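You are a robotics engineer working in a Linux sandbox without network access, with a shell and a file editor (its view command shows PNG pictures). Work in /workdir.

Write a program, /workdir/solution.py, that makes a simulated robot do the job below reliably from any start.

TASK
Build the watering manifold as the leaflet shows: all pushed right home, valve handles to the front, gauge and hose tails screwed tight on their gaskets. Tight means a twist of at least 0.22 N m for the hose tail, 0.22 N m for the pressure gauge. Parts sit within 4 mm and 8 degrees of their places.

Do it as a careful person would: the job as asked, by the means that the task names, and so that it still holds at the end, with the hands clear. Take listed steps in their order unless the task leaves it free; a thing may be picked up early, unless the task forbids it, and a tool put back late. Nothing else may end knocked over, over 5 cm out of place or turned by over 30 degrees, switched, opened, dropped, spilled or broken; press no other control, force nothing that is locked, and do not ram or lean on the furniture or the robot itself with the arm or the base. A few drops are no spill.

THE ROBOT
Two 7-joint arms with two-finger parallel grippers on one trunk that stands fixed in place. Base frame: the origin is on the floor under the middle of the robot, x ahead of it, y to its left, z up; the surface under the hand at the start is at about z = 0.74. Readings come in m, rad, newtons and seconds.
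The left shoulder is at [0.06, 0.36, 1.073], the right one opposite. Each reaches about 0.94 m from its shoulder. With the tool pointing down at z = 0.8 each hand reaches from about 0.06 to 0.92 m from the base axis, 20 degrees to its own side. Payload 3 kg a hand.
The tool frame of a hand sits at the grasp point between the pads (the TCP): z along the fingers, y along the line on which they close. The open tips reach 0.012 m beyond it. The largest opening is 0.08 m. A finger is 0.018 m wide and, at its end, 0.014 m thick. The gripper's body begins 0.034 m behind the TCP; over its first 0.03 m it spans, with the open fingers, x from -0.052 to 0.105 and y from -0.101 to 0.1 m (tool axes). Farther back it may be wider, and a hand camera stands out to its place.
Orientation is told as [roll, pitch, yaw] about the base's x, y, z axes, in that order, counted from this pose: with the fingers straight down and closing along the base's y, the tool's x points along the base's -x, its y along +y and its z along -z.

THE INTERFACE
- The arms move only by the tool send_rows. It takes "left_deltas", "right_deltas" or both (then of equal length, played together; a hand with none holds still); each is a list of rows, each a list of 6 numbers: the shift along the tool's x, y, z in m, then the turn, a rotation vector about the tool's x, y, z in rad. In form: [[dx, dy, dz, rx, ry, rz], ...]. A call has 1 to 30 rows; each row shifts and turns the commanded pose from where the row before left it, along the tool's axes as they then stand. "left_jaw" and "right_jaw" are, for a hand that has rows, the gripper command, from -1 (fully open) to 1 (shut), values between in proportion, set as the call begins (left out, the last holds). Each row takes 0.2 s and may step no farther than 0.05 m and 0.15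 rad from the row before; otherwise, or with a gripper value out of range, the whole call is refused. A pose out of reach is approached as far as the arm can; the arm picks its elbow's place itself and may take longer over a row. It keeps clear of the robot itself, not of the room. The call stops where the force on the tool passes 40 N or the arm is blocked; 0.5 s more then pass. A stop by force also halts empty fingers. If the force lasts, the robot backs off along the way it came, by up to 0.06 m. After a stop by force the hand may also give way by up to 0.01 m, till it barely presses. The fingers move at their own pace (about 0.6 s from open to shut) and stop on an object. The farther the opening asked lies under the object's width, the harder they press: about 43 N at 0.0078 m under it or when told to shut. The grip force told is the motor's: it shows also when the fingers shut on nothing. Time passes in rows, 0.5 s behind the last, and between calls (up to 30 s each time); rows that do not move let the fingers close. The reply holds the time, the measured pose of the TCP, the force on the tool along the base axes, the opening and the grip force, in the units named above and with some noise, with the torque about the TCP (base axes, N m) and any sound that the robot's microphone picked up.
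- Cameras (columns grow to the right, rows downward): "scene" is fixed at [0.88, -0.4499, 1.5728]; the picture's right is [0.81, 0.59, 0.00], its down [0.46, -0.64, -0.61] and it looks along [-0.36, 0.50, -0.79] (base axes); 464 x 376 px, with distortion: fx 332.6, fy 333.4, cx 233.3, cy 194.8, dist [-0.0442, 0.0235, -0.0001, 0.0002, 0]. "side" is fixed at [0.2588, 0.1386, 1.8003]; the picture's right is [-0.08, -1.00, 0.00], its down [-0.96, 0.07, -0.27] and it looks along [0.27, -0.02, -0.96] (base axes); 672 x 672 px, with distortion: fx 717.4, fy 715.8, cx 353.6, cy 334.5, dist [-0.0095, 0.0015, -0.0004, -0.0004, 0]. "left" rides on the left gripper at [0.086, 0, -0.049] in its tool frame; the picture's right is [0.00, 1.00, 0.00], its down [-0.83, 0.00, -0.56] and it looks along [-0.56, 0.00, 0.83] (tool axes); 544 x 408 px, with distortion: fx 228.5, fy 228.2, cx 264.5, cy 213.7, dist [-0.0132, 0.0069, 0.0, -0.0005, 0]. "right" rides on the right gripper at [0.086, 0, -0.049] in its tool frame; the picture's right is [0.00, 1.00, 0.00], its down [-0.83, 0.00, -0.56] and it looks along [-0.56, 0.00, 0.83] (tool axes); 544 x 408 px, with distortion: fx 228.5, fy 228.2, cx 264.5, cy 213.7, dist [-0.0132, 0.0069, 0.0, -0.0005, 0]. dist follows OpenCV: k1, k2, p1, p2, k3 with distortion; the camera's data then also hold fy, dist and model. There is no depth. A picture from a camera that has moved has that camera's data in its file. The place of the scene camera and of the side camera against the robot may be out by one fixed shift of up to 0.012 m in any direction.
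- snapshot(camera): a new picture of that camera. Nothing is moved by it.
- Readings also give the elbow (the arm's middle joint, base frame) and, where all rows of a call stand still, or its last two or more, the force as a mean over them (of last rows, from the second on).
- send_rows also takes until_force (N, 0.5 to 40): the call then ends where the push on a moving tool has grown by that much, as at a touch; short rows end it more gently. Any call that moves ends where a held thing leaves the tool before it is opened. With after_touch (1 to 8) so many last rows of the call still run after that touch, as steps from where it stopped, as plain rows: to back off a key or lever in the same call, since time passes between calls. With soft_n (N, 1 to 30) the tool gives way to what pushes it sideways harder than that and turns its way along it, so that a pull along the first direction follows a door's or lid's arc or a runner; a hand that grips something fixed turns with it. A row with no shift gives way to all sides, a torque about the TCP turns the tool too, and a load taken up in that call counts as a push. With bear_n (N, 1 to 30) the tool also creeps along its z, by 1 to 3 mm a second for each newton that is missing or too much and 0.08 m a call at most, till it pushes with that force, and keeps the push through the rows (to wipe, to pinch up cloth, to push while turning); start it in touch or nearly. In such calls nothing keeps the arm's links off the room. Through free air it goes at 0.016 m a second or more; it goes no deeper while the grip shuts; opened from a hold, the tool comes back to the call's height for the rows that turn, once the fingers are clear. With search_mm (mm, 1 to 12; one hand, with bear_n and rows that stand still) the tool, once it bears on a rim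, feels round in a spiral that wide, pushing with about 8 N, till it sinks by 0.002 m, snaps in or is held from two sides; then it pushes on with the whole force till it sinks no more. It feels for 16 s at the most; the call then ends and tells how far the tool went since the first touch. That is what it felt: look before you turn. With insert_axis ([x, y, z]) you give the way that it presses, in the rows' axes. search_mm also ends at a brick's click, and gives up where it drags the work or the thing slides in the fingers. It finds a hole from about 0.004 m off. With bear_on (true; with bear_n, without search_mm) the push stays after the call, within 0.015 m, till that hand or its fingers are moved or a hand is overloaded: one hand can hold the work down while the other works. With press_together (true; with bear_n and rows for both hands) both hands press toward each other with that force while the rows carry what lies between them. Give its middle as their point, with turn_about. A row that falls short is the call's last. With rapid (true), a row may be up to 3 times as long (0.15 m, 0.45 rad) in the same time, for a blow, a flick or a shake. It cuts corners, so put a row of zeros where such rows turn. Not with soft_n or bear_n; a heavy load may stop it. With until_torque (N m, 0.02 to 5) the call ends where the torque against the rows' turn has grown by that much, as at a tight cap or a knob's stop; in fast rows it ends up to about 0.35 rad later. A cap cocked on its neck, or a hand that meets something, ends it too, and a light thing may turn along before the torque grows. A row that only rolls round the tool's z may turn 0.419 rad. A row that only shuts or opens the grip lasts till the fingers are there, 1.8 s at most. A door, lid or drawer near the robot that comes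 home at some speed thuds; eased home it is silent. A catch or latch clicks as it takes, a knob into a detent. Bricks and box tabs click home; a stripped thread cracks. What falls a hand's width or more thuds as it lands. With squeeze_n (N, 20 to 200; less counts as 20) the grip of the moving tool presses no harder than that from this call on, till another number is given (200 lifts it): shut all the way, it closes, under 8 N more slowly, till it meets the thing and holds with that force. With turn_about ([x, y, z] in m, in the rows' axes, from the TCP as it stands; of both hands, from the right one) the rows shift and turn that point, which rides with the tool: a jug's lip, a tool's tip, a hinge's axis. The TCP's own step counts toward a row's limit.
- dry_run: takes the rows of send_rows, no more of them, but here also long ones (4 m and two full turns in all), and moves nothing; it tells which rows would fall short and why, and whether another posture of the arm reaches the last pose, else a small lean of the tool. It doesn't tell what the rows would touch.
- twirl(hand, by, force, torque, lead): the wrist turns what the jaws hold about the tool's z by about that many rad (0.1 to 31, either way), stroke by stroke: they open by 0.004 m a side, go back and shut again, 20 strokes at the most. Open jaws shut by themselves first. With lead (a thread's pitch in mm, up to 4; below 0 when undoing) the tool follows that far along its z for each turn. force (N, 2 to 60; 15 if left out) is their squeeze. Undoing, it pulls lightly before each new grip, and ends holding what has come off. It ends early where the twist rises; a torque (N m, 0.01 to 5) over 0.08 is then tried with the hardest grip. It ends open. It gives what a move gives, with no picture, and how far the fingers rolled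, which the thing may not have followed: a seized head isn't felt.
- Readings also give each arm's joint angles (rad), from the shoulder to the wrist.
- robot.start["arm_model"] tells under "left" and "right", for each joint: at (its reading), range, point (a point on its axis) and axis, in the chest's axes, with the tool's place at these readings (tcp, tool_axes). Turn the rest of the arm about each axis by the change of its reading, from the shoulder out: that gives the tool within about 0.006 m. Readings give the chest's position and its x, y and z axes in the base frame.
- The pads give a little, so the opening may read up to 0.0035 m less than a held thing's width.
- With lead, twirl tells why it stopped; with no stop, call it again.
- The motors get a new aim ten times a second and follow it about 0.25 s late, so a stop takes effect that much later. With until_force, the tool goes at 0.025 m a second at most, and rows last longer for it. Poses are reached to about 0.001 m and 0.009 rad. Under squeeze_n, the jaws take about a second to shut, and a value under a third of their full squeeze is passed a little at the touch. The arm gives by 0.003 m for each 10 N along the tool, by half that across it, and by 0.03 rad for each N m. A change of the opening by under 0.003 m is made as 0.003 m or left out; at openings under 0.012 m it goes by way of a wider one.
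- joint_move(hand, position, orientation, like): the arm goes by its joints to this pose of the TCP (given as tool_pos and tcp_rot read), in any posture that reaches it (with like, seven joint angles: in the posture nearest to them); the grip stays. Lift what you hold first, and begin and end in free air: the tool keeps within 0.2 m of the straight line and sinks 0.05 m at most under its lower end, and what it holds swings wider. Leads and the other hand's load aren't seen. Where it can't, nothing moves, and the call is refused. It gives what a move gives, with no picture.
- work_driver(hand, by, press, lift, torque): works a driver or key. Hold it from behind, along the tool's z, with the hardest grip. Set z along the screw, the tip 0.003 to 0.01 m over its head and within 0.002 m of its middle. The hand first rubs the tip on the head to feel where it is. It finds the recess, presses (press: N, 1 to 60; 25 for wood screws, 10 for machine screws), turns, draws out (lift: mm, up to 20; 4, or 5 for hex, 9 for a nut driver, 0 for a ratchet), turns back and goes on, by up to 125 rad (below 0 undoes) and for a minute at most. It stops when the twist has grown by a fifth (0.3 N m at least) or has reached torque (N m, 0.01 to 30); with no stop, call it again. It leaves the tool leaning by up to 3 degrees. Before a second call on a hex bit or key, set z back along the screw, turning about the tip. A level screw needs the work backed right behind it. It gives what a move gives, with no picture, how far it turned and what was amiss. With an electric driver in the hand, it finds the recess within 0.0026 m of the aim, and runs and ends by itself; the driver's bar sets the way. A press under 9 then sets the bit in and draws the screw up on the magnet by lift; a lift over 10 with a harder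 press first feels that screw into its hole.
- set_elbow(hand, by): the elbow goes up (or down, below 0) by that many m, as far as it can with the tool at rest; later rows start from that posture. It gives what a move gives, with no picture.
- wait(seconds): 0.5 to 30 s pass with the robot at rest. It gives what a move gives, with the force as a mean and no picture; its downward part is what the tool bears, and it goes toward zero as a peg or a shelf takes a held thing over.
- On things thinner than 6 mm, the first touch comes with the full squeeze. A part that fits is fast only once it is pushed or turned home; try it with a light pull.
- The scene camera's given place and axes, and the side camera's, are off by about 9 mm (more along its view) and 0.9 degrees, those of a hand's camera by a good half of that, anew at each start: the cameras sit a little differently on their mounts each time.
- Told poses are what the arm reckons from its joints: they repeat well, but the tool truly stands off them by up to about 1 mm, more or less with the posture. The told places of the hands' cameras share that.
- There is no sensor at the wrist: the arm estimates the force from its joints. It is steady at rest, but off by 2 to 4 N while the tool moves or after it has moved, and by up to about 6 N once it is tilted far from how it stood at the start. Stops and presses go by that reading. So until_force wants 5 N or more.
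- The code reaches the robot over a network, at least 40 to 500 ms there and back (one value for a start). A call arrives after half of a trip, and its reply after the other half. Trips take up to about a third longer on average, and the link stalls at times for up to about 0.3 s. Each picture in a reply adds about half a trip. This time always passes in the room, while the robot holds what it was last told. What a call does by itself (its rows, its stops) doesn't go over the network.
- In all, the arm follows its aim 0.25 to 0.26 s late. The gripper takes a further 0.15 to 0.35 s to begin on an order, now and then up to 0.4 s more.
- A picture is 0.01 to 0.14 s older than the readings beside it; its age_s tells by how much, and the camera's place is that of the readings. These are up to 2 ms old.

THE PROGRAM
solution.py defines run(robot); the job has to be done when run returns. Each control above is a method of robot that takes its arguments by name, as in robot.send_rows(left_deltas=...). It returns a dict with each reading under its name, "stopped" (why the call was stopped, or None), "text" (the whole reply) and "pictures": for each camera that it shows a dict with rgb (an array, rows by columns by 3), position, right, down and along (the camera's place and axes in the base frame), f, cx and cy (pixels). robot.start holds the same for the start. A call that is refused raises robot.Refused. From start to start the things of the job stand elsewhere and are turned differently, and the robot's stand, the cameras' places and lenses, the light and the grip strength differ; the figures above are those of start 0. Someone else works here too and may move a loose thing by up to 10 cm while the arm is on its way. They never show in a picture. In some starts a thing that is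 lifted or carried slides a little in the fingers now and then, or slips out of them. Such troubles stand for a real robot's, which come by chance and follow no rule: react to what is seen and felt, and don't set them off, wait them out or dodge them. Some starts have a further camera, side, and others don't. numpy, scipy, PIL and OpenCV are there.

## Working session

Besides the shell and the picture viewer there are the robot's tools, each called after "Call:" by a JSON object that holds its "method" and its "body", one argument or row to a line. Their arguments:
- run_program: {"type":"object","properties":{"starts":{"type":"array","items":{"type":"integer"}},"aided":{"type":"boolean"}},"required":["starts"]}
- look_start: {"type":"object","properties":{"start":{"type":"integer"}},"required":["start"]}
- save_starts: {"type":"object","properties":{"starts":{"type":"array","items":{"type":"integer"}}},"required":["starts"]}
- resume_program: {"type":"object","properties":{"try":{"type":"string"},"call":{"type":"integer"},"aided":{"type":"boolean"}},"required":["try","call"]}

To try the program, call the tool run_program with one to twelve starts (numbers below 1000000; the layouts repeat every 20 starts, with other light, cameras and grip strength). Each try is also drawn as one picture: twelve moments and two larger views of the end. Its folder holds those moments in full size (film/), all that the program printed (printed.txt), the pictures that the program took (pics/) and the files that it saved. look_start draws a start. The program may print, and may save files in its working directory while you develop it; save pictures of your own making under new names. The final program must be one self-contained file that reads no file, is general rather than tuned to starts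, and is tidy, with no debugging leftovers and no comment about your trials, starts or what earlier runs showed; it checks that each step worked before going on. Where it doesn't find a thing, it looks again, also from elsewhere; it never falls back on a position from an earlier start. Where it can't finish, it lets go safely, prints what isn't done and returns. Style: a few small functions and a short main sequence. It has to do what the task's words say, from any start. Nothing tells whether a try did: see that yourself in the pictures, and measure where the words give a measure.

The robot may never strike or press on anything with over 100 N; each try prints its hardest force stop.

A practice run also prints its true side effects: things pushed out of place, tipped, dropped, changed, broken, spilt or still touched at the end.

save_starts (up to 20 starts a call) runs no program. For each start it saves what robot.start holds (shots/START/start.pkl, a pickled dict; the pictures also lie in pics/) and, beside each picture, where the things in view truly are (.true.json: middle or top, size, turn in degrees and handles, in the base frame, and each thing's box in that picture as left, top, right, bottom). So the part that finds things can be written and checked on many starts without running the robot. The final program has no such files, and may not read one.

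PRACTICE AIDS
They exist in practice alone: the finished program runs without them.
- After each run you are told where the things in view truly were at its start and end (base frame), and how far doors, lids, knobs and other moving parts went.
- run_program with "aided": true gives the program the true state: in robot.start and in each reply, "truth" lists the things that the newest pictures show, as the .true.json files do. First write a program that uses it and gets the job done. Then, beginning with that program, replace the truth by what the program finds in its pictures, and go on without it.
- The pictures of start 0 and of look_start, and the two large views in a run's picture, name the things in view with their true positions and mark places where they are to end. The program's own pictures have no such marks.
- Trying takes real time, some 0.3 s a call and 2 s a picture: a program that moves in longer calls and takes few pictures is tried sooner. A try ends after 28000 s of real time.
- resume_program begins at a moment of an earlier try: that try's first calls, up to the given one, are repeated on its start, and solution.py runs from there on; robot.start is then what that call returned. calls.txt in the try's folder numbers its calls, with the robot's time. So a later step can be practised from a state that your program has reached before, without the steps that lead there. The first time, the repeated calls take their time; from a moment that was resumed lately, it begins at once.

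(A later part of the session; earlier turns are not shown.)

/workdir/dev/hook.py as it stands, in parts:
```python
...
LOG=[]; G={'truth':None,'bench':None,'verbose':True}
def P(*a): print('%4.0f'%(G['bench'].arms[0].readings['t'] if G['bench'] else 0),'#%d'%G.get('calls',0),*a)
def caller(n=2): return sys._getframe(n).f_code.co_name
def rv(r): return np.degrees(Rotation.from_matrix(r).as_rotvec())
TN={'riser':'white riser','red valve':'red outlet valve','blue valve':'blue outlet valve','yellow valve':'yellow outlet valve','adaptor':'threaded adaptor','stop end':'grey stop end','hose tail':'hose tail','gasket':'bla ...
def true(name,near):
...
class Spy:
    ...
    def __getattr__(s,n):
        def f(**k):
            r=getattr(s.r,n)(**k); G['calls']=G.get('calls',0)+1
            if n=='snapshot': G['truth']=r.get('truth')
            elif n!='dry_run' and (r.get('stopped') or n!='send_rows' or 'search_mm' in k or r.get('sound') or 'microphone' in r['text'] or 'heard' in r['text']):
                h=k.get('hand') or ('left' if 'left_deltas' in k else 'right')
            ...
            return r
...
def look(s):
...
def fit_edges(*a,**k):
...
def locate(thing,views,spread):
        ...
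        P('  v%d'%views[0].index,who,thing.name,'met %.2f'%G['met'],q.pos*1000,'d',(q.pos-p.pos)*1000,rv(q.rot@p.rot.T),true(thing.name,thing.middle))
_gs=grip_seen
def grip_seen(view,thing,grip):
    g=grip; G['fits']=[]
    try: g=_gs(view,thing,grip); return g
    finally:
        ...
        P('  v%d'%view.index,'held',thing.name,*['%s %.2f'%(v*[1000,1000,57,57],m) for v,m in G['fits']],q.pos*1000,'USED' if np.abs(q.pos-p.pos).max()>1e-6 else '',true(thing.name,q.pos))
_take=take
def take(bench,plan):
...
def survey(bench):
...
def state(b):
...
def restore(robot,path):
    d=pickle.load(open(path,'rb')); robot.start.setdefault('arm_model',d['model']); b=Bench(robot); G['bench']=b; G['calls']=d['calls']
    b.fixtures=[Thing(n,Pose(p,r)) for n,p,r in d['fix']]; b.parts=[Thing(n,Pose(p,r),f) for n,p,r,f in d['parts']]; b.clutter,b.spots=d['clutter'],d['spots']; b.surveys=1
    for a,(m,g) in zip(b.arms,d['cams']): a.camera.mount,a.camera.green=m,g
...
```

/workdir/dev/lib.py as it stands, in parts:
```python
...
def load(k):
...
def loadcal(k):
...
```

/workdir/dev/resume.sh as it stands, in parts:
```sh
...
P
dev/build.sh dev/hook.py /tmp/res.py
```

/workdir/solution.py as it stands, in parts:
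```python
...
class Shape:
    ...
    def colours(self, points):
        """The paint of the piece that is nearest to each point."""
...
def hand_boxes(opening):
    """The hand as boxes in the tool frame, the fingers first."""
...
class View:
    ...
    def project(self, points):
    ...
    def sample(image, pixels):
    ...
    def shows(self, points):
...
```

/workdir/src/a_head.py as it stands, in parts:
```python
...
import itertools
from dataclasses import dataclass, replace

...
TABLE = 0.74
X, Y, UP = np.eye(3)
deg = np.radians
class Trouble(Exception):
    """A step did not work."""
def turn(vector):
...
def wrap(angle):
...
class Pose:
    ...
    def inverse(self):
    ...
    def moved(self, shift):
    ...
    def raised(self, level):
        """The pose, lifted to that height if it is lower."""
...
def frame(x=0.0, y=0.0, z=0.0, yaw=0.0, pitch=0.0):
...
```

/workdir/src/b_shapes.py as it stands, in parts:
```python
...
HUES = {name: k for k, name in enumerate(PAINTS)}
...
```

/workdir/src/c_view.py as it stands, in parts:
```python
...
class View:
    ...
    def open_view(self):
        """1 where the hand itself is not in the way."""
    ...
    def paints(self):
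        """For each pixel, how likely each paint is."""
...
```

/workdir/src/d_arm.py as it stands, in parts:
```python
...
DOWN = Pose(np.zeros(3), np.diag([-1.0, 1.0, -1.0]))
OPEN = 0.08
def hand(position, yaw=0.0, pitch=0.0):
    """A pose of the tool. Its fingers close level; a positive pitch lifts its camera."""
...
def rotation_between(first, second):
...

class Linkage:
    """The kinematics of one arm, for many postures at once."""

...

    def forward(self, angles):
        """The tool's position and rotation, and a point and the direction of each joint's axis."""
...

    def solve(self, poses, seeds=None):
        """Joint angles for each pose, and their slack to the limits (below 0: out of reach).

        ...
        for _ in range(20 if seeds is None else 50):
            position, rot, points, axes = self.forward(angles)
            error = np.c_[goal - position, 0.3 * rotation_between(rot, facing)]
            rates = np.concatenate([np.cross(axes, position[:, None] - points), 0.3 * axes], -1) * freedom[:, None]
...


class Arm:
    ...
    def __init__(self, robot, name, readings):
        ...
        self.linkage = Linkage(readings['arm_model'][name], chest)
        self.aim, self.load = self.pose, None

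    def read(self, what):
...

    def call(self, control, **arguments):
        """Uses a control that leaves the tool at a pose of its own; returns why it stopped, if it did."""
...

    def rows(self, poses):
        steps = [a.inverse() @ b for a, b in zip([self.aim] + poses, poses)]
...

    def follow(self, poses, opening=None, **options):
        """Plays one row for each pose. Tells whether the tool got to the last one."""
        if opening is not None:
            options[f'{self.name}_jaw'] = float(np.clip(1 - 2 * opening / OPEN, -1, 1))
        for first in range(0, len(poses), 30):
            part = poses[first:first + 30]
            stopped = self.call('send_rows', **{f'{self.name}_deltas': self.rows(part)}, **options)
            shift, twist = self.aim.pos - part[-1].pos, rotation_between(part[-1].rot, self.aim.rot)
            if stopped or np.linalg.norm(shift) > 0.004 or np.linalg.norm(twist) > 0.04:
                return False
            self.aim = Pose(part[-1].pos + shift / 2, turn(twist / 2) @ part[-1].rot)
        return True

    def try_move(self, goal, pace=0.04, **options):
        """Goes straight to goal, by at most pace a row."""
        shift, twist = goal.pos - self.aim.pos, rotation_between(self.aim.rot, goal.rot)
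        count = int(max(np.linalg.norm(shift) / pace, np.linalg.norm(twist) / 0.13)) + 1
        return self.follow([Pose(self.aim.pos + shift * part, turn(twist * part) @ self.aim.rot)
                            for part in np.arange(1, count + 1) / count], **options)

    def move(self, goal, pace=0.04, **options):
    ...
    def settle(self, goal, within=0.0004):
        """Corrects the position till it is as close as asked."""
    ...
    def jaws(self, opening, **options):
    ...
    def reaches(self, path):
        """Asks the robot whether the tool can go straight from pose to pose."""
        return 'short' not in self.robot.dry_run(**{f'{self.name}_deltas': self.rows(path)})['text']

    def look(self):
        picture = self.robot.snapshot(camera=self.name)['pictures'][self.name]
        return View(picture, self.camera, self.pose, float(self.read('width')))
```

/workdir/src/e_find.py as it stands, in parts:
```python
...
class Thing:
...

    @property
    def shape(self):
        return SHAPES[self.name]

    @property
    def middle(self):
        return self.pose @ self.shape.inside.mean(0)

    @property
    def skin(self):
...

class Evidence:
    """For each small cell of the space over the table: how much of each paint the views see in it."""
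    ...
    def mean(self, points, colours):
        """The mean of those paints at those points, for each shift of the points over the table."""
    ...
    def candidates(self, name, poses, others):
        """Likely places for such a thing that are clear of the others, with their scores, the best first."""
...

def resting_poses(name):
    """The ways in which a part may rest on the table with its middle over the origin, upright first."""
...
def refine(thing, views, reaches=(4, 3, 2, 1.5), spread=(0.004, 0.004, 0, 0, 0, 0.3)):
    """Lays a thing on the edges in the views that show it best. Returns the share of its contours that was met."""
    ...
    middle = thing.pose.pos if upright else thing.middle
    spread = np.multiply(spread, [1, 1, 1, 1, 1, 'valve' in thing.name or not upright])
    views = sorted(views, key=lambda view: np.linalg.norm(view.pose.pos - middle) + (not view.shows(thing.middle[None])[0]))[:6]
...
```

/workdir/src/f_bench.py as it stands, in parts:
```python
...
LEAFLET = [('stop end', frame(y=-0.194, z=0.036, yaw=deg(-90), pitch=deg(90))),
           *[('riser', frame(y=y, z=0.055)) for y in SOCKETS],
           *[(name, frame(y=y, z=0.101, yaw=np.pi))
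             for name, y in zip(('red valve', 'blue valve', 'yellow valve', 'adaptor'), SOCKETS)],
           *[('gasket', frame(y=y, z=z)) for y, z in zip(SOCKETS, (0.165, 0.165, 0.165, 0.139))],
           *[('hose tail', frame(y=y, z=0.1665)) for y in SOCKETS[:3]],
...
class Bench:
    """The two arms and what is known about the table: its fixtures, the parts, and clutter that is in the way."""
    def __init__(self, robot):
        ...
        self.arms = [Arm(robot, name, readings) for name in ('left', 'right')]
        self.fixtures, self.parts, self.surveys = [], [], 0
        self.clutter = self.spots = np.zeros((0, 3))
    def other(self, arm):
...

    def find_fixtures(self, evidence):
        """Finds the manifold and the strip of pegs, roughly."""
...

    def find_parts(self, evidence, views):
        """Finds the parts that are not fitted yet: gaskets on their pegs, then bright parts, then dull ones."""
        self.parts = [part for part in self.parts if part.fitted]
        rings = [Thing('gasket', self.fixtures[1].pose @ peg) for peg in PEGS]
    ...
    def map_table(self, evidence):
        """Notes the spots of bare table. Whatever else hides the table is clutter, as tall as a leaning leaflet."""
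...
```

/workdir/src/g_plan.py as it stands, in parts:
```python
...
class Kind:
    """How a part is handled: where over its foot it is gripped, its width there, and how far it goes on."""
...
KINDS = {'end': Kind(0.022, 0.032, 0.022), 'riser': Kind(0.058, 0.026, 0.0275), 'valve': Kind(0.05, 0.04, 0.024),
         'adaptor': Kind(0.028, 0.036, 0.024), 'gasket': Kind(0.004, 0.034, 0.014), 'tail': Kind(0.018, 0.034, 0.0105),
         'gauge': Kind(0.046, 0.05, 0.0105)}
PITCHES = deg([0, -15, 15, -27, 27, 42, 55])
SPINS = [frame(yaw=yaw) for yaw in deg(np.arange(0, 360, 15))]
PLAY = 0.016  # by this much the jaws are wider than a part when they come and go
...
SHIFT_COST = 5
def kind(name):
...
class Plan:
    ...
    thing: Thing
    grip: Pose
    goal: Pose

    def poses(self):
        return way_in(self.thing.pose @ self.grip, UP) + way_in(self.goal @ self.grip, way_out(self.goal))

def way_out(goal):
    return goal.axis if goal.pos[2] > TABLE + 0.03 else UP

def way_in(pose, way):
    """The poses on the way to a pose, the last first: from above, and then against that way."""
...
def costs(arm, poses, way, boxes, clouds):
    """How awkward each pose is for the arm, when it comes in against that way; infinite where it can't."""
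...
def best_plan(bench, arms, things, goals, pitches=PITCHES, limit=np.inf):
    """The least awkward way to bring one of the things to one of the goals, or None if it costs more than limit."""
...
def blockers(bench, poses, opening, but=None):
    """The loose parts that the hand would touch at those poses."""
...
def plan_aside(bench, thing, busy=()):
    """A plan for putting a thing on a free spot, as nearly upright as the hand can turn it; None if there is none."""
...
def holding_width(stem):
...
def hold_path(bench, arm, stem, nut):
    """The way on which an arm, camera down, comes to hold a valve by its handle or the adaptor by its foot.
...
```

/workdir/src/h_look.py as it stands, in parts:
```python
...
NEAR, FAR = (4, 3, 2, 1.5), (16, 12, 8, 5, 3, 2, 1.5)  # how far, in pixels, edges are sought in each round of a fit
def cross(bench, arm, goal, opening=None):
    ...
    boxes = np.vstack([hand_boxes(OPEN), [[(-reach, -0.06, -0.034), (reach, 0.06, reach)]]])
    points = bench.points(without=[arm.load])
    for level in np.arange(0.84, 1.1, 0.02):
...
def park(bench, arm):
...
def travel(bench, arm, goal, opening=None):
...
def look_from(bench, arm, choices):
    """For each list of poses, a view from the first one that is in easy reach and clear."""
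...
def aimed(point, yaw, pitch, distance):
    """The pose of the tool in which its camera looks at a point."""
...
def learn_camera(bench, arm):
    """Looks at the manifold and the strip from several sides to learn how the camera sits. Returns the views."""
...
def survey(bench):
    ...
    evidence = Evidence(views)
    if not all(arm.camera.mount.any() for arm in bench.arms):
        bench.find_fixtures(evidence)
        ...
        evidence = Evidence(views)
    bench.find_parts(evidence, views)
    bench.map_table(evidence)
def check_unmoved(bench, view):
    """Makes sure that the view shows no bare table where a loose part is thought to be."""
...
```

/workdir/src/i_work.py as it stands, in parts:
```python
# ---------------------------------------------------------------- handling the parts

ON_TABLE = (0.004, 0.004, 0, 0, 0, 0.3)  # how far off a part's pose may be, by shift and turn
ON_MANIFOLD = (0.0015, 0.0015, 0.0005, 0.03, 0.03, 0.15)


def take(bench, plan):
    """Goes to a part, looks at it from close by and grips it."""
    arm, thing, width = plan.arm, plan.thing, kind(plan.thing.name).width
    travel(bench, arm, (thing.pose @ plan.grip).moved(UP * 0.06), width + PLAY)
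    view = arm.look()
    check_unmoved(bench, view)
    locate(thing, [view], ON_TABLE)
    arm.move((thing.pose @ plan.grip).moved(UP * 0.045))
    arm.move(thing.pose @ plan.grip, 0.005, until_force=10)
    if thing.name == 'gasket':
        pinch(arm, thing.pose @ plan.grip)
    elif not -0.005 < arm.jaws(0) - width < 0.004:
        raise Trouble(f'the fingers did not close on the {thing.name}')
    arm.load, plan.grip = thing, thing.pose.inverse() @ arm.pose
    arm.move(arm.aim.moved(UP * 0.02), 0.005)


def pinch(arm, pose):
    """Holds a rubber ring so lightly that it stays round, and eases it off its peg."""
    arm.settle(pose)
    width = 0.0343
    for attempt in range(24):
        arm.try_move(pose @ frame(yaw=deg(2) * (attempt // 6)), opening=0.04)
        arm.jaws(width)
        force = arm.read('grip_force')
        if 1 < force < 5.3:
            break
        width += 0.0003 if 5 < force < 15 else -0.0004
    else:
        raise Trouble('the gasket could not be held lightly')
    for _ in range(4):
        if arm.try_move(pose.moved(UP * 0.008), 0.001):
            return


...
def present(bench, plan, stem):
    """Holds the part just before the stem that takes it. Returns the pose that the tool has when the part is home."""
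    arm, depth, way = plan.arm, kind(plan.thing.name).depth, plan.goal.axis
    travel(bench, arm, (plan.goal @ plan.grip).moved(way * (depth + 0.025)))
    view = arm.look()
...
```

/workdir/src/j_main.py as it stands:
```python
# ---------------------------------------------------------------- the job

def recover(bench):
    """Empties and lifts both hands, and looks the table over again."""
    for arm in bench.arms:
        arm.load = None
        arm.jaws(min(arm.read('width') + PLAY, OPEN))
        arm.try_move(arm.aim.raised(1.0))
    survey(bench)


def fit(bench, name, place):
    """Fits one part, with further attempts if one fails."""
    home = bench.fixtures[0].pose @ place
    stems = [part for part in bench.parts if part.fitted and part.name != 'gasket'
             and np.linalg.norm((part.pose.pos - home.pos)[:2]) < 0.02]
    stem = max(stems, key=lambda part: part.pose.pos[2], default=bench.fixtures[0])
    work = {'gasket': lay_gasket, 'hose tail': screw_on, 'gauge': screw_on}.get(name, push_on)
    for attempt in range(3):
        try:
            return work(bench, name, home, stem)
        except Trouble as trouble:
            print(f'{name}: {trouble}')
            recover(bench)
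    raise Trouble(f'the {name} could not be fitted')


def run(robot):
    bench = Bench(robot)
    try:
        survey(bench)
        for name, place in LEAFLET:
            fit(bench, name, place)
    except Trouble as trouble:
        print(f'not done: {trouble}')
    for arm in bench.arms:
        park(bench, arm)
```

View /workdir/v/a.png

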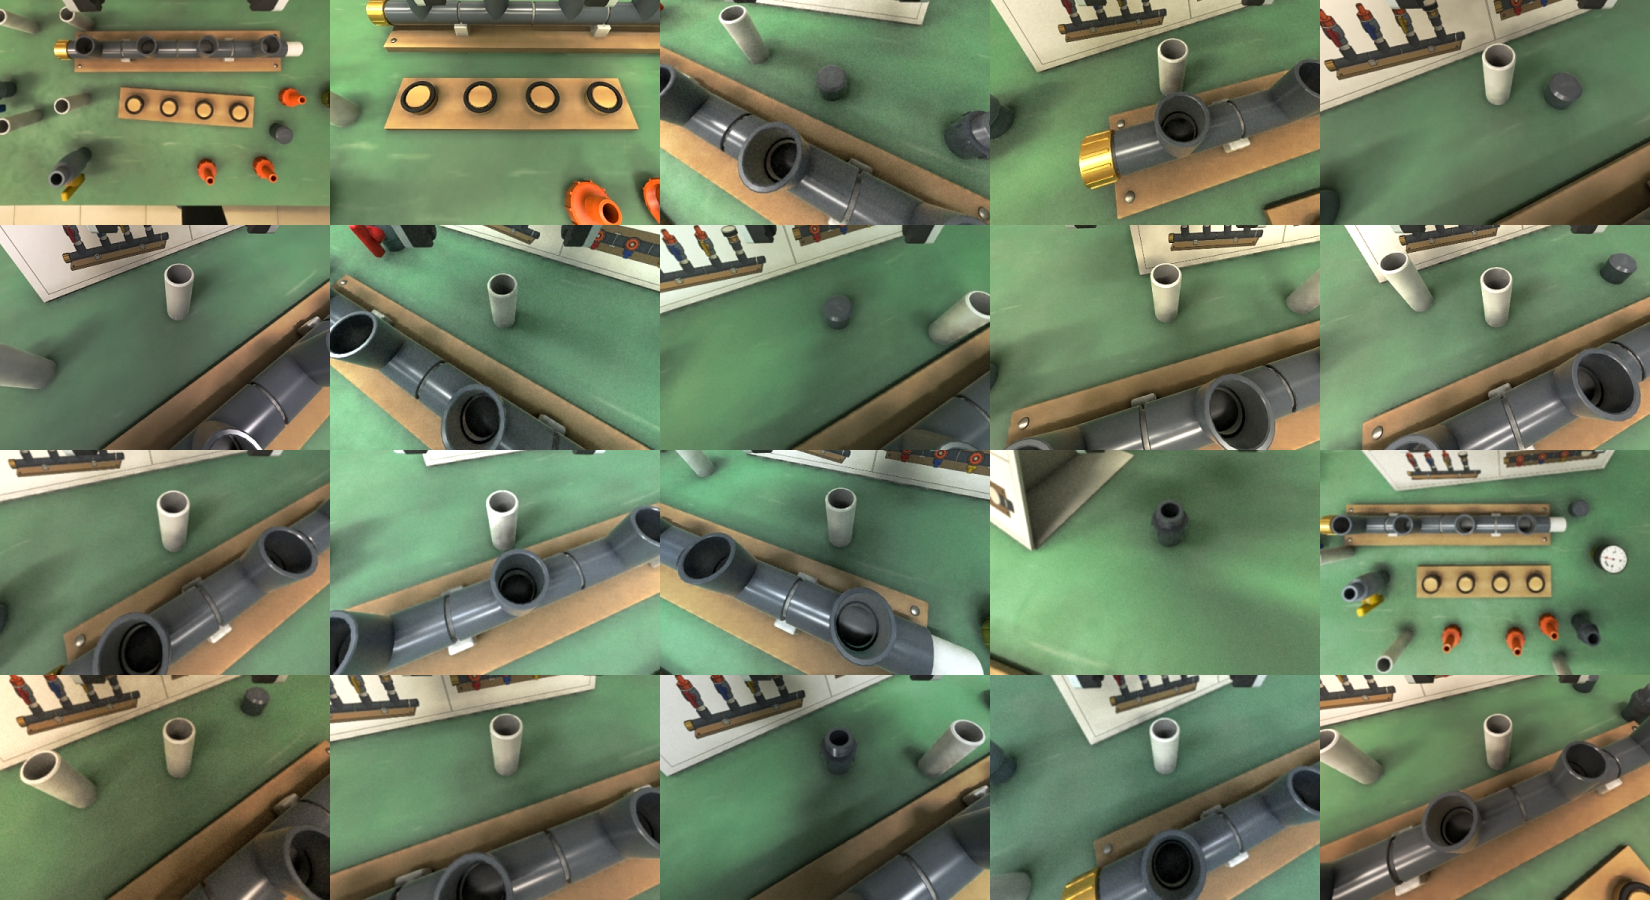

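```bash
cd /workdir; cat > /tmp/l.py <<'E'
exec(open('dev/lib.py').read())
ims=[]
for k in range(20):
    V,cams,T,M,S=loadcal(k)
    best=None
    for v in V[:12]:
        m=((v.paints()[...,HUES['white']]>0.5)&(v.open_view()>0.5)&(v.rgb.mean(-1)>np.percentile(v.rgb.mean(-1),70))).astype(np.uint8)
        m=cv2.morphologyEx(m,cv2.MORPH_CLOSE,np.ones((7,7)))
        n,lab,st,_=cv2.connectedComponentsWithStats(m)
        for j in range(1,n):
            x,y,w,h,a=st[j]; red=(v.paints()[y:y+h,x:x+w,HUES['blue']]>0.5).sum()
            s=min(red,150)*np.sqrt(a)*(w<420)*(y>40)
            if best is None or s>best[0]: best=(s,v,st[j])
    _,v,(x,y,w,h,a)=best; im=v.picture['rgb'][y:y+h,x:x+w]
    im=np.clip(im*(220/np.percentile(im,90)),0,255).astype(np.uint8)[::-1,::-1]
    ims.append(cv2.resize(im,(330,190),interpolation=cv2.INTER_CUBIC))
cv2.imwrite('v/a.png',np.vstack([np.hstack(ims[i:i+5]) for i in range(0,20,5)])[...,::-1])
E
python /tmp/l.py
```

```text
(no output)
```

View /workdir/v/a.png

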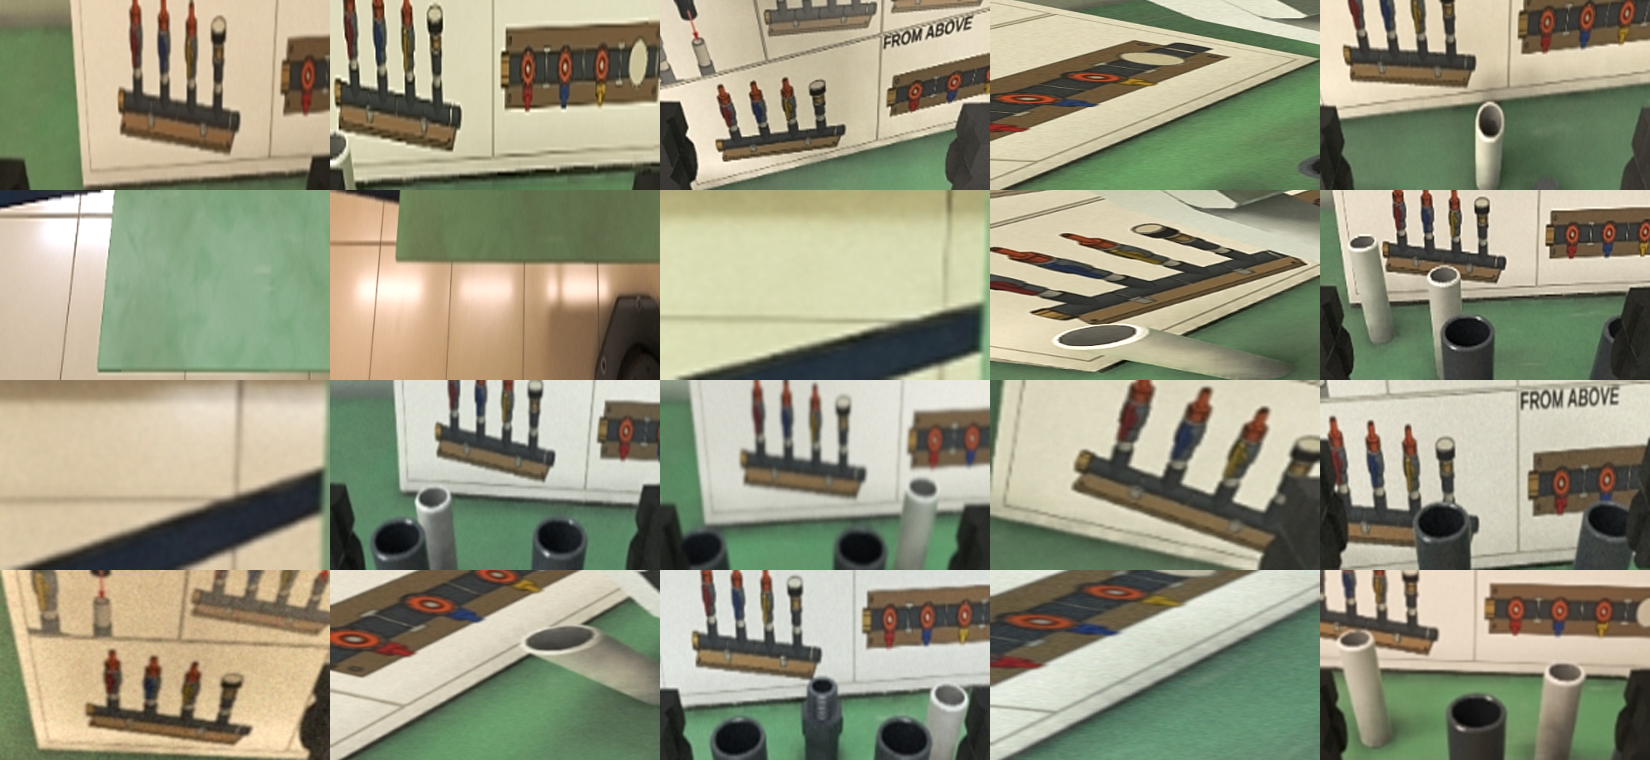

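```bash
cd /workdir; python - <<'E'
import re
def sub(path,old,new):
    s=open(path).read(); assert s.count(old)==1,(path,old,s.count(old)); open(path,'w').write(s.replace(old,new))
def between(path,a,b,new):
    s=open(path).read(); i=s.index(a); j=s.index(b,i) if b else len(s); open(path,'w').write(s[:i]+new+s[j:])

# ---- arm
between('src/d_arm.py','    def solve(self','            position, rot, points, axes = self.forward(angles)\n            error','''    def solve(self, poses):
        """Joint angles, elbow up, for each pose, and their slack to the limits (below 0: out of reach)."""
        goal, facing = np.array([p.pos for p in poses]), np.array([p.rot for p in poses])
        wrist, middle = goal - 0.2 * facing[..., 2] - self.points[0], self.range.mean(0)
        angles, freedom = np.tile([0.0, 0.3, 0.0, 2.0, 0.0, 0.85, 0.0], (len(poses), 1)), np.arange(7) != 2
        angles[:, 0] = self.axes[0, 2] * np.arctan2(wrist[:, 1], wrist[:, 0])
        _, rot, _, axes = self.forward(angles)
        angles[:, 6] = (rotation_between(rot, facing) * axes[:, 6]).sum(1)
        for _ in range(20):
''')
between('src/d_arm.py','    def call(self','    def rows(self','''    def ask(self, control, **arguments):
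        try:
            return getattr(self.robot, control)(**arguments)
        except self.robot.Refused as refusal:
            raise Trouble(f'{control} was refused: {refusal}') from refusal

    def call(self, control, **arguments):
        """Uses a control that leaves the tool at a pose of its own; returns why it stopped, if it did."""
        self.readings.update(self.ask(control, **arguments))
        self.aim = self.pose
        return self.readings['stopped'] or ''

''')
between('src/d_arm.py','    def follow(self','    def try_move','''    def follow(self, poses, opening=None, **options):
        """Plays one row for each pose, and goes on if a held thing has only slid. Tells whether the tool got there."""
        if opening is not None:
            options[f'{self.name}_jaw'] = float(np.clip(1 - 2 * opening / OPEN, -1, 1))
        slides = 0
        while poses:
            part, poses = poses[:30], poses[30:]
            stopped = self.call('send_rows', **{f'{self.name}_deltas': self.rows(part)}, **options)
            if 'left the tool' in stopped and self.read('width') > 0.02 and slides < 5:
                poses, slides = part[np.argmin([apart(self.aim, pose) for pose in part]):] + poses, slides + 1
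                continue
            shift, twist = self.aim.pos - part[-1].pos, rotation_between(part[-1].rot, self.aim.rot)
            if stopped or np.linalg.norm(shift) > 0.004 or np.linalg.norm(twist) > 0.04:
                return False
            self.aim = Pose(part[-1].pos + shift / 2, turn(twist / 2) @ part[-1].rot)
        return True

''')
sub('src/d_arm.py','class Linkage:','''def apart(first, second):
    return np.linalg.norm(first.pos - second.pos) + 0.3 * np.linalg.norm(rotation_between(first.rot, second.rot))


class Linkage:''')
sub('src/d_arm.py',"self.robot.dry_run(**{","self.ask('dry_run', **{")
sub('src/d_arm.py',"self.robot.snapshot(camera=self.name)","self.ask('snapshot', camera=self.name)")
sub('src/d_arm.py',"        self.aim, self.load = self.pose, None\n","        self.aim, self.load = self.pose, None  # the commanded pose, and the plan for the thing that is held\n")

# ---- things
sub('src/e_find.py','''    @property
    def skin(self):
        return self.pose @ self.shape.skin
''','''    @property
    def skin(self):
        return self.pose @ self.shape.skin

    @property
    def mounted(self):
        """Whether it is on the manifold, finished or not."""
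        return self.pose.pos[2] > TABLE + 0.033
''')
sub('src/e_find.py','''def resting_poses(name):''','''def likeness(thing, views):
    """The share of a thing's place that has the thing's colours in the views."""
    points, shares = thing.pose @ thing.shape.inside, []
    for view in views:
        paints = view.sample(view.paints(), view.project(points))
        shares += list(paints[np.arange(len(points)), thing.shape.colours(thing.shape.inside)][view.shows(points)])
    return np.mean(shares) if shares else 0.0


def resting_poses(name):''')
between('src/f_bench.py','    def find_fixtures','    def find_parts','''    def find_fixture(self, evidence, name, yaws):
        """Finds the manifold or the strip of pegs, roughly."""
        poses = [frame(z=TABLE, yaw=deg(yaw)) for yaw in yaws]
        for _, thing in evidence.candidates(name, poses, self.fixtures):
            return self.fixtures.append(thing)
        raise Trouble(f'the {name} is not in sight')

    def find_fixtures(self, evidence, kept=0):
        """Seeks the fixtures anew, all but the first kept ones."""
        self.fixtures = self.fixtures[:kept]
        for name, yaws in (('manifold', range(-20, 21, 2)), ('peg strip', range(-90, 90, 4)))[kept:]:
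            self.find_fixture(evidence, name, yaws)

''')
between('src/f_bench.py','    def find_fixture(self','    def find_parts','''    def find_fixtures(self, evidence, known=()):
        """Finds the manifold, unless it is known, and the strip of pegs, roughly."""
        found = list(known)
        for name, yaws in (('manifold', range(-20, 21, 2)), ('peg strip', range(-90, 90, 4)))[len(found):]:
            _, thing = next(evidence.candidates(name, [frame(z=TABLE, yaw=deg(yaw)) for yaw in yaws], found), (0, None))
            if thing is None:
                raise Trouble(f'the {name} is not in sight')
            found.append(thing)
        self.fixtures = found

''')
sub('src/f_bench.py',"self.parts = [part for part in self.parts if part.fitted]","self.parts = [part for part in self.parts if part.mounted]")
sub('src/f_bench.py',"self.fixtures, self.parts, self.surveys = [], [], 0","self.fixtures, self.parts, self.surveys, self.calibrated = [], [], 0, False")

# ---- looking
sub('src/h_look.py',"bench.points(without=[arm.load])","bench.points(without=[arm.load.thing] if arm.load else [])")
between('src/h_look.py',"    if not all(arm.camera.mount.any()","    bench.find_parts(evidence",'''    if bench.calibrated:
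        bench.find_fixtures(evidence, known=bench.fixtures[:1])
        refine(bench.fixtures[1], views, FAR)
    else:
        bench.find_fixtures(evidence)
        bench.map_table(evidence)
        for arm in reversed(bench.arms):
            views += learn_camera(bench, arm)
        evidence, bench.calibrated = Evidence(views), True
''')
sub('src/e_find.py',"'valve' in thing.name or not upright","thing.name.endswith(('valve', 'strip')) or not upright")
between('src/h_look.py','def grip_seen',None,'''def sighting(name, home, views):
    """Such a part as the views show it on its stem, however far on and however turned; None if it is not there."""
    yaws = deg(np.arange(0, 360, 20)) if 'valve' in name else [0]
    guesses = [Thing(name, home @ frame(z=out, yaw=yaw)) for out in np.arange(0, kind(name).depth + 0.002, 0.004) for yaw in yaws]
    guesses = sorted(guesses, key=lambda guess: -likeness(guess, views))[:4] + [Thing(name, home)]
    spread = np.r_[0.001 + 0.002 * np.abs(home.axis), 0.03, 0.03, 0.15]
    ratings = [(refine(guess, views, NEAR, spread), likeness(guess, views)) for guess in guesses]
    best = np.argmax(np.sum(ratings, axis=1))
    return guesses[best] if min(ratings[best]) > 0.3 else None


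def seek_on_stem(bench, name, home):
    """Looks from two sides whether such a part has stayed on its stem, and if so notes it."""
    bench.parts = [part for part in bench.parts if part.fitted or not part.mounted]
    bench.parts.append(Thing(name, home))
    arm = bench.arms[int(home.pos[1] < 0)]
    views = look_from(bench, arm, [[aimed(home.pos + UP * 0.02, yaw * less, 0.15, distance)
                                    for distance in (0.2, 0.23, 0.27) for less in (1, 0.6)] for yaw in (-0.7, 0.7)])
    bench.parts[-1:] = filter(None, [sighting(name, home, views)])


def in_hand(view, plan, values, wider=1):
    """Fits the held thing to a view: its shift along the tool's x and z, its pitch and its spin, and the share met."""
    loose = plan.thing.name != 'gasket'
    spread = wider * np.array([0.002 if loose else 0.0002, 0.002, 0.04, 0.1 * ('valve' in plan.thing.name)])
    return fit_edges([view], [plan.thing.shape], lambda values: [view.tool @ slid(plan.grip, values).inverse()],
                     values, spread, NEAR if wider == 1 else FAR)


def slid(grip, values):
    x, z, pitch, spin = values
    return frame(yaw=-spin) @ grip @ frame(x, 0, z, pitch=pitch).inverse()


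def check_grip(view, plan):
    """Makes sure that the thing is still held, and corrects the grip if it has slid since it was taken."""
    (near, kept), (far, met) = [in_hand(view, plan, plan.seeming, wider) for wider in (1, 4)]
    if max(kept, met) < 0.3:
        plan.arm.load = plan.arm.load if plan.arm.read('grip_force') > 10 else None
        raise Trouble(f'the {plan.thing.name} is not seen in the fingers')
    change = (far if met > kept + 0.08 else near) - plan.seeming
    if np.abs(change / [0.002, 0.002, 0.04, 0.04]).max() > 1:
        plan.grip = slid(plan.grip, change)
''')

# ---- plan
sub('src/g_plan.py',"""    grip: Pose
    goal: Pose
""","""    grip: Pose
    goal: Pose
    seeming: np.ndarray = None  # how far off the thing seemed in the hand's camera just after it was gripped
""")
sub('src/g_plan.py',"'gasket': Kind(0.004,","'gasket': Kind(0.003,")
sub('src/g_plan.py',"TABLE + 0.03 else UP","TABLE + 0.033 else UP")

open('src/i_work.py','w').write('''# ---------------------------------------------------------------- handling the parts

ON_TABLE = (0.004, 0.004, 0, 0, 0, 0.3)  # how far off a part's pose may be, by shift and turn
ON_MANIFOLD = (0.0015, 0.0015, 0.0005, 0.03, 0.03, 0.15)


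def take(bench, plan):
    """Goes to a part, looks at it from close by, grips it and lifts it, unless it is on its stem already."""
    arm, thing, width = plan.arm, plan.thing, kind(plan.thing.name).width
    travel(bench, arm, (thing.pose @ plan.grip).moved(UP * 0.06), width + PLAY)
    view = arm.look()
    check_unmoved(bench, view)
    locate(thing, [view], ON_TABLE)
    arm.move((thing.pose @ plan.grip).moved(UP * 0.045))
    arm.move(thing.pose @ plan.grip, 0.005, until_force=10)
    if thing.name == 'gasket':
        pinch(arm, thing.pose @ plan.grip)
    elif not -0.005 < arm.jaws(0) - width < 0.004:
        raise Trouble(f'the fingers did not close on the {thing.name}')
    plan.grip = thing.pose.inverse() @ arm.pose
    arm.load, (plan.seeming, _) = plan, in_hand(arm.look(), plan, np.zeros(4))
    if not thing.mounted:
        arm.follow([arm.aim.moved(UP * lift) for lift in (0.001, 0.002, 0.004, 0.006, 0.009, 0.014, 0.02)])


def pinch(arm, pose):
    """Holds a rubber ring so lightly that it stays round. The jaws close unevenly, so that takes some tries."""
    arm.settle(pose)
    width = 0.0345
    for attempt in range(45):
        arm.move(pose @ frame(yaw=deg(2) * (attempt % 4)), opening=0.04)
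        arm.jaws(width)
        forces, ease = [arm.read('grip_force')], attempt / 45
        while len(forces) < 3 and 0.6 - 0.3 * ease < np.mean(forces) < 2.5 + ease:
            arm.call('wait', seconds=0.5)
            forces.append(arm.read('grip_force'))
        if 0.6 - 0.3 * ease < np.mean(forces) < 2.5 + ease:
            return
        width += 0.0002 if np.mean(forces) > 2 else -0.00012
    raise Trouble('the gasket could not be held lightly')


def let_go(arm):
    """Opens the fingers and lifts them off the part."""
    arm.jaws(min(arm.read('width') + PLAY, OPEN))
    arm.load = None
    arm.move(arm.aim.moved(UP * 0.05), 0.01)


def put_down(bench, plan):
    """Sets the held part on the table."""
    travel(bench, plan.arm, (plan.goal @ plan.grip).moved(UP * 0.03))
    plan.arm.try_move(plan.goal @ plan.grip, 0.005, until_force=8)
    let_go(plan.arm)
    plan.thing.pose = frame(*plan.goal.pos[:2], TABLE, plan.goal.yaw) if 0.01 < plan.goal.tilt < 0.7 else plan.goal


def shift_aside(bench, things, busy=()):
    """Moves the first of those things that can be moved to a free spot."""
    for thing in things:
        plan = None if thing.mounted else plan_aside(bench, thing, busy)
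        if plan:
            take(bench, plan)
            return put_down(bench, plan)
    raise Trouble(f'the {things[0].name} cannot be shifted')


def arrange(bench, name, home, arms, pitches=PITCHES):
    """A plan for bringing such a part home. What prevents that is moved first: a neighbour, or the part itself."""
    mounted = [thing for thing in bench.loose(name) if thing.mounted]
    goals = [home] if mounted or 'valve' in name else [home @ spin for spin in SPINS]
    for _ in range(7):
        things = mounted or bench.loose(name)
        if not things:
            raise Trouble(f'no {name} is in sight')
        plan = best_plan(bench, arms, [thing for thing in things if len(pitches) > 1 or thing.pose.tilt < 0.3], goals, pitches)
        in_the_way = blockers(bench, plan.poses(), kind(name).width + PLAY, but=plan.thing) if plan else []
        if plan and not in_the_way:
            return plan
        shift_aside(bench, in_the_way + things, plan.poses() if plan else ())
    raise Trouble(f'there is no way to bring the {name} to its place')


def present(bench, plan, stem):
    """Holds the part just before the stem that takes it."""
    arm, depth, way = plan.arm, kind(plan.thing.name).depth, plan.goal.axis
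    travel(bench, arm, (plan.goal @ plan.grip).moved(way * (depth + 0.025)))
    view = arm.look()
    check_grip(view, plan)
    plan.goal = plan.goal.moved(misplacement(stem, plan.goal, [view]))
    arm.settle(plan.seat(depth + 0.003))


def misplacement(stem, home, views):
    """How far sideways from home the views show the mouth of the stem."""
    mouth, spread = home @ (UP * 0.01), ON_MANIFOLD
    if stem.name == 'manifold':
        stem, spread, own = replace(stem), (0.0015, 0.0015, 0.0005, 0, 0, 0), stem.pose.inverse() @ mouth
    else:
        own = UP * (mouth - stem.pose.pos)[2]
    locate(stem, views, spread)
    shift = stem.pose @ own - mouth
    return shift - home.axis * (shift @ home.axis)


def feel_in(plan, slack, force):
    """Slides the part on; if it is stopped more than slack from its seat, it feels round for the opening."""
    arm = plan.arm
    arm.try_move(plan.seat(0.002), 0.004, until_force=7)
    if plan.gap() > slack:
        arm.follow([arm.aim] * 2, bear_n=force, search_mm=5, insert_axis=(-plan.goal.axis @ arm.aim.rot).tolist())


def confirm(bench, plan):
    """Looks whether the part sits in its place, and if so counts it as fitted."""
    seen = sighting(plan.thing.name, plan.goal, [plan.arm.look()])
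    if not seen or not in_place(seen, plan.goal):
        raise Trouble(f'the {plan.thing.name} is not seen in its place')
    plan.thing.pose, plan.thing.fitted = plan.goal, True


def in_place(thing, home):
    turned = abs(wrap(thing.pose.yaw - home.yaw)) if 'valve' in thing.name else 0
    return np.linalg.norm(thing.pose.pos - home.pos) < 0.004 and turned < deg(5)


def push_on(bench, name, home, stem):
    """Fits a part that is pushed home."""
    plan = arrange(bench, name, home, bench.arms)
    take(bench, plan)
    for _ in range(2):
        if plan.thing.mounted:
            plan.arm.move(plan.seat(plan.gap()))
        else:
            present(bench, plan, stem)
            feel_in(plan, 0.008, 20)
        plan.arm.try_move(plan.seat(-0.02), 0.002, until_force=25)
        if plan.gap() < 0.01:
            let_go(plan.arm)
            return confirm(bench, plan)
        plan.arm.move(plan.seat(kind(name).depth + 0.01), 0.005)
    raise Trouble(f'the {name} does not go home')


def lay_gasket(bench, name, home, stem):
    """Puts a gasket over the spigot and strokes it down."""
    plan = arrange(bench, name, home, bench.arms, deg([0, -10, 10]))
    if plan.thing.mounted:
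        travel(bench, plan.arm, hand(home.pos + UP * 0.06))
        plan.goal = plan.goal.moved(misplacement(stem, plan.goal, [plan.arm.look()]))
    else:
        take(bench, plan)
        present(bench, plan, stem)
        plan.arm.move(plan.seat(max(0.011 - plan.grip.pos[2], 0.001)), 0.001)
        let_go(plan.arm)
    stroke_down(bench, plan, stem)
    confirm(bench, plan)


def stroke_down(bench, plan, stem):
    """Runs the fingertips down beside the spigot, from one side after another, till they find the gasket lying flat."""
    arm, top = plan.arm, plan.goal.pos + UP * 0.014
    poses = [hand(top, (arm.aim @ DOWN).yaw + yaw) for yaw in deg([45, -45, 90, -90, 0])]
    usable = np.isfinite(costs(arm, poses, UP, hand_boxes(0.045), [bench.points([plan.thing, stem])]))
    for pose in itertools.islice(itertools.cycle(itertools.compress(poses, usable)), 6):
        arm.move(pose.moved(UP * 0.025), opening=0.029)
        arm.settle(pose.moved(UP * 0.018))
        arm.try_move(pose.moved(-UP * 0.006), 0.002, until_force=6)
        flat = arm.pose.pos[2] < top[2] + 0.002
        let_go(arm)
        if flat:
            return
    raise Trouble('the gasket does not lie flat')


def choose_twirlers(bench, stem, nut):
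    """The arms that may twirl the nut because the other one can hold the stem; parts in its way are moved."""
    for _ in range(4):
        for arm in bench.arms:
            park(bench, arm)
        ways = [hold_path(bench, arm, stem, nut) for arm in bench.arms]
        twirlers = [bench.other(arm) for arm, (cost, _) in zip(bench.arms, ways) if cost < SHIFT_COST]
        _, path = min(ways, key=lambda way: way[0])
        if twirlers:
            return twirlers
        if path:
            shift_aside(bench, blockers(bench, path, holding_width(stem)), path)
    raise Trouble(f'no hand can hold the {stem.name}')


@contextmanager
def holding(bench, arm, stem, nut):
    """Holds the stem for the time being, and then goes back the way it came."""
    cost, path = hold_path(bench, arm, stem, nut)
    if cost >= SHIFT_COST:
        raise Trouble(f'the {arm.name} hand cannot get at the {stem.name}')
    passed = []
    try:
        for pose, pace in zip(path, (0.04, 0.03, 0.02, 0.02, 0.01, 0.01)):
            arm.move(pose, pace, opening=holding_width(stem))
            passed.append(pose)
        if arm.jaws(0) < 0.006:
            raise Trouble(f'the fingers did not close on the {stem.name}')
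        yield
    finally:
        arm.jaws(holding_width(stem))
        for pose in reversed(passed):
            arm.try_move(pose, 0.02)


def screw_on(bench, name, home, stem):
    """Fits a part with a nut: one hand twirls it tight while the other keeps the stem from turning along."""
    plan = arrange(bench, name, home, choose_twirlers(bench, stem, Thing(name, home)), PITCHES[:1])
    arm, stopped = plan.arm, ''
    take(bench, plan)
    if not plan.thing.mounted:
        present(bench, plan, stem)
        feel_in(plan, 0.0095, 8)
    with holding(bench, bench.other(arm), stem, Thing(name, plan.goal)):
        arm.load = None
        for _ in range(6):
            stopped = stopped or arm.call('twirl', hand=arm.name, by=9.5, force=20, torque=0.3, lead=1.8)
    tight = 'rose to the torque' in stopped and plan.gap() < 0.005
    let_go(arm)
    if not tight:
        raise Trouble(f'the {name} did not get tight')
    confirm(bench, plan)
''')
sub('src/g_plan.py','''    def poses(self):''','''    def seat(self, out=0.0):
        """The pose of the tool when the thing is that far from its goal."""
        return (self.goal @ self.grip).moved(way_out(self.goal) * out)

    def gap(self):
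        """How far the held thing still is from its goal."""
        return (self.arm.pose.pos - self.seat().pos) @ way_out(self.goal)

    def poses(self):''')
sub('src/g_plan.py','way_in(self.goal @ self.grip, way_out(self.goal))','way_in(self.seat(), way_out(self.goal))')
sub('src/i_work.py','''    travel(bench, plan.arm, (plan.goal @ plan.grip).moved(UP * 0.03))
    plan.arm.try_move(plan.goal @ plan.grip, 0.005, until_force=8)''','''    travel(bench, plan.arm, plan.seat(0.03))
    plan.arm.try_move(plan.seat(), 0.005, until_force=8)''')
sub('src/i_work.py','''    arm, depth, way = plan.arm, kind(plan.thing.name).depth, plan.goal.axis
    travel(bench, arm, (plan.goal @ plan.grip).moved(way * (depth + 0.025)))''','''    arm, depth = plan.arm, kind(plan.thing.name).depth
    travel(bench, arm, plan.seat(depth + 0.025))''')
sub('src/a_head.py','from dataclasses','from contextlib import contextmanager, suppress\nfrom dataclasses')
open('src/j_main.py','w').write('''# ---------------------------------------------------------------- the job

def free_hands(bench):
    """Puts what is still held back where it was taken, and lifts both hands."""
    for arm in bench.arms:
        plan = arm.load
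        with suppress(Trouble):
            if plan and arm.read('width') > 0.02 and not plan.thing.mounted:
                if apart(arm.pose, plan.seat()) < 0.05:
                    arm.move(plan.seat(0.05), 0.005)
                put_down(bench, replace(plan, goal=plan.thing.pose))
        with suppress(Trouble):
            let_go(arm)
            arm.move(arm.aim.raised(1.0))


def persist(bench, what, *steps):
    """Does the last of the steps. If it fails, frees the hands and does them all, a few times over."""
    for attempt in range(6):
        try:
            for step in steps if attempt else steps[-1:]:
                step()
            return
        except Trouble as trouble:
            print(f'{what}: {trouble}')
            free_hands(bench)
    raise Trouble(what)


def fit(bench, name, place):
    home = bench.fixtures[0].pose @ place
    stems = [part for part in bench.parts if part.fitted and part.name != 'gasket'
             and np.linalg.norm((part.pose.pos - home.pos)[:2]) < 0.02]
    stem = max(stems, key=lambda part: part.pose.pos[2], default=bench.fixtures[0])
    work = {'gasket': lay_gasket, 'hose tail': screw_on, 'gauge': screw_on}.get(name, push_on)
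    persist(bench, f'fitting the {name}', lambda: seek_on_stem(bench, name, home), lambda: survey(bench),
            lambda: work(bench, name, home, stem))


def run(robot):
    bench = Bench(robot)
    try:
        persist(bench, 'finding the parts', lambda: survey(bench))
        for name, place in LEAFLET:
            fit(bench, name, place)
    except Trouble as trouble:
        print(f'not done: {trouble}, and what comes after it')
    for arm in bench.arms:
        with suppress(Trouble):
            park(bench, arm)
''')
# ---- hook
between('dev/hook.py','_gs=grip_seen','_take=take','''_cg=check_grip
def check_grip(view,plan):
    g=plan.grip; G['fits']=[]; thing=plan.thing
    try: _cg(view,plan)
    finally:
        q=view.tool@plan.grip.inverse(); p=view.tool@g.inverse(); LOG[view.index]['fits'].append((thing.name,q.pos,q.rot))
        T=[t for t in G['truth'] or [] if t['name']==TN[thing.name]]; c=p@CENTRE[thing.name.split()[-1]]; e=''
        if T:
            t=min(T,key=lambda t:np.linalg.norm(np.array(t['centre'])-c)); e='true-nominal(tool) %s t%d'%((np.array(t['centre'])-c)@view.tool.rot*1000,t['tilt'])
        P('  v%d'%view.index,'held',thing.name,'seem',plan.seeming*[1000,1000,57,57],*['%s %.2f'%((v-plan.seeming)*[1000,1000,57,57],m) for v,m in G['fits']],'USED' if plan.grip is not g else '',e,'F%.1f'%plan.arm.read('grip_force'))
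CENTRE={'end':[0,0,0.0138],'riser':[0,0,0.035],'valve':[0.0105,0,0.038],'adaptor':[0,0,0.025],'gasket':[0,0,0],'tail':[0,0,0.0213],'gauge':[0,0,0.022]}
_si=sighting
def sighting(name,home,views):
    G['fits']=[]; r=_si(name,home,views); t=r or Thing(name,home); LOG[views[0].index]['fits'].append((name,t.pose.pos,t.pose.rot))
    P('  v%d'%views[0].index,caller(),name,'SEEN' if r else 'NOT SEEN','met %.2f like %.2f'%(max(m for v,m in G['fits']),likeness(t,views)),'d',(t.pose.pos-home.pos)*1000,rv(t.pose.rot@home.rot.T),true(name,t.middle)); return r
_lg=let_go
def let_go(arm):
    if arm.load: P('    let go gap %.1f'%(arm.load.gap()*1000),caller())
    _lg(arm)
''')
sub('dev/hook.py',"b.surveys=1","b.surveys=1; b.calibrated=True")
sub('dev/hook.py',"elif n!='dry_run' and (r.get('stopped') or n!='send_rows' or","elif n not in ('dry_run','wait') and (r.get('stopped') or n!='send_rows' or")
E
cat > /tmp/half.py <<'E'
LEAFLET_ALL=LEAFLET
def main(robot):
    bench = Bench(robot); G['bench']=bench
    persist(bench, 'finding the parts', lambda: survey(bench))
    for name, place in LEAFLET[:13]: fit(bench, name, place)
    pickle.dump(state(bench),open('state13.pkl','wb'))
E
python - <<'E'
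s=open('/workdir/dev/hook.py').read()
s=s.replace("def P(*a): print(","OUT=open('full.txt','w')\ndef print(*a,_p=print):\n    _p(*a,file=OUT,flush=True); t=' '.join(map(str,a))\n    if t.startswith(('fitting','finding','not done','CRASH','SAY')) or 'END real' in t: _p(t[:200])\ndef P(*a): print(")
open('/workdir/dev/hook.py','w').write(s)
E
dev/build.sh dev/hook.py /tmp/half.py; python -c "exec(open('solution.py').read())"; rm -f full.txt
```

```text
(no output)
```

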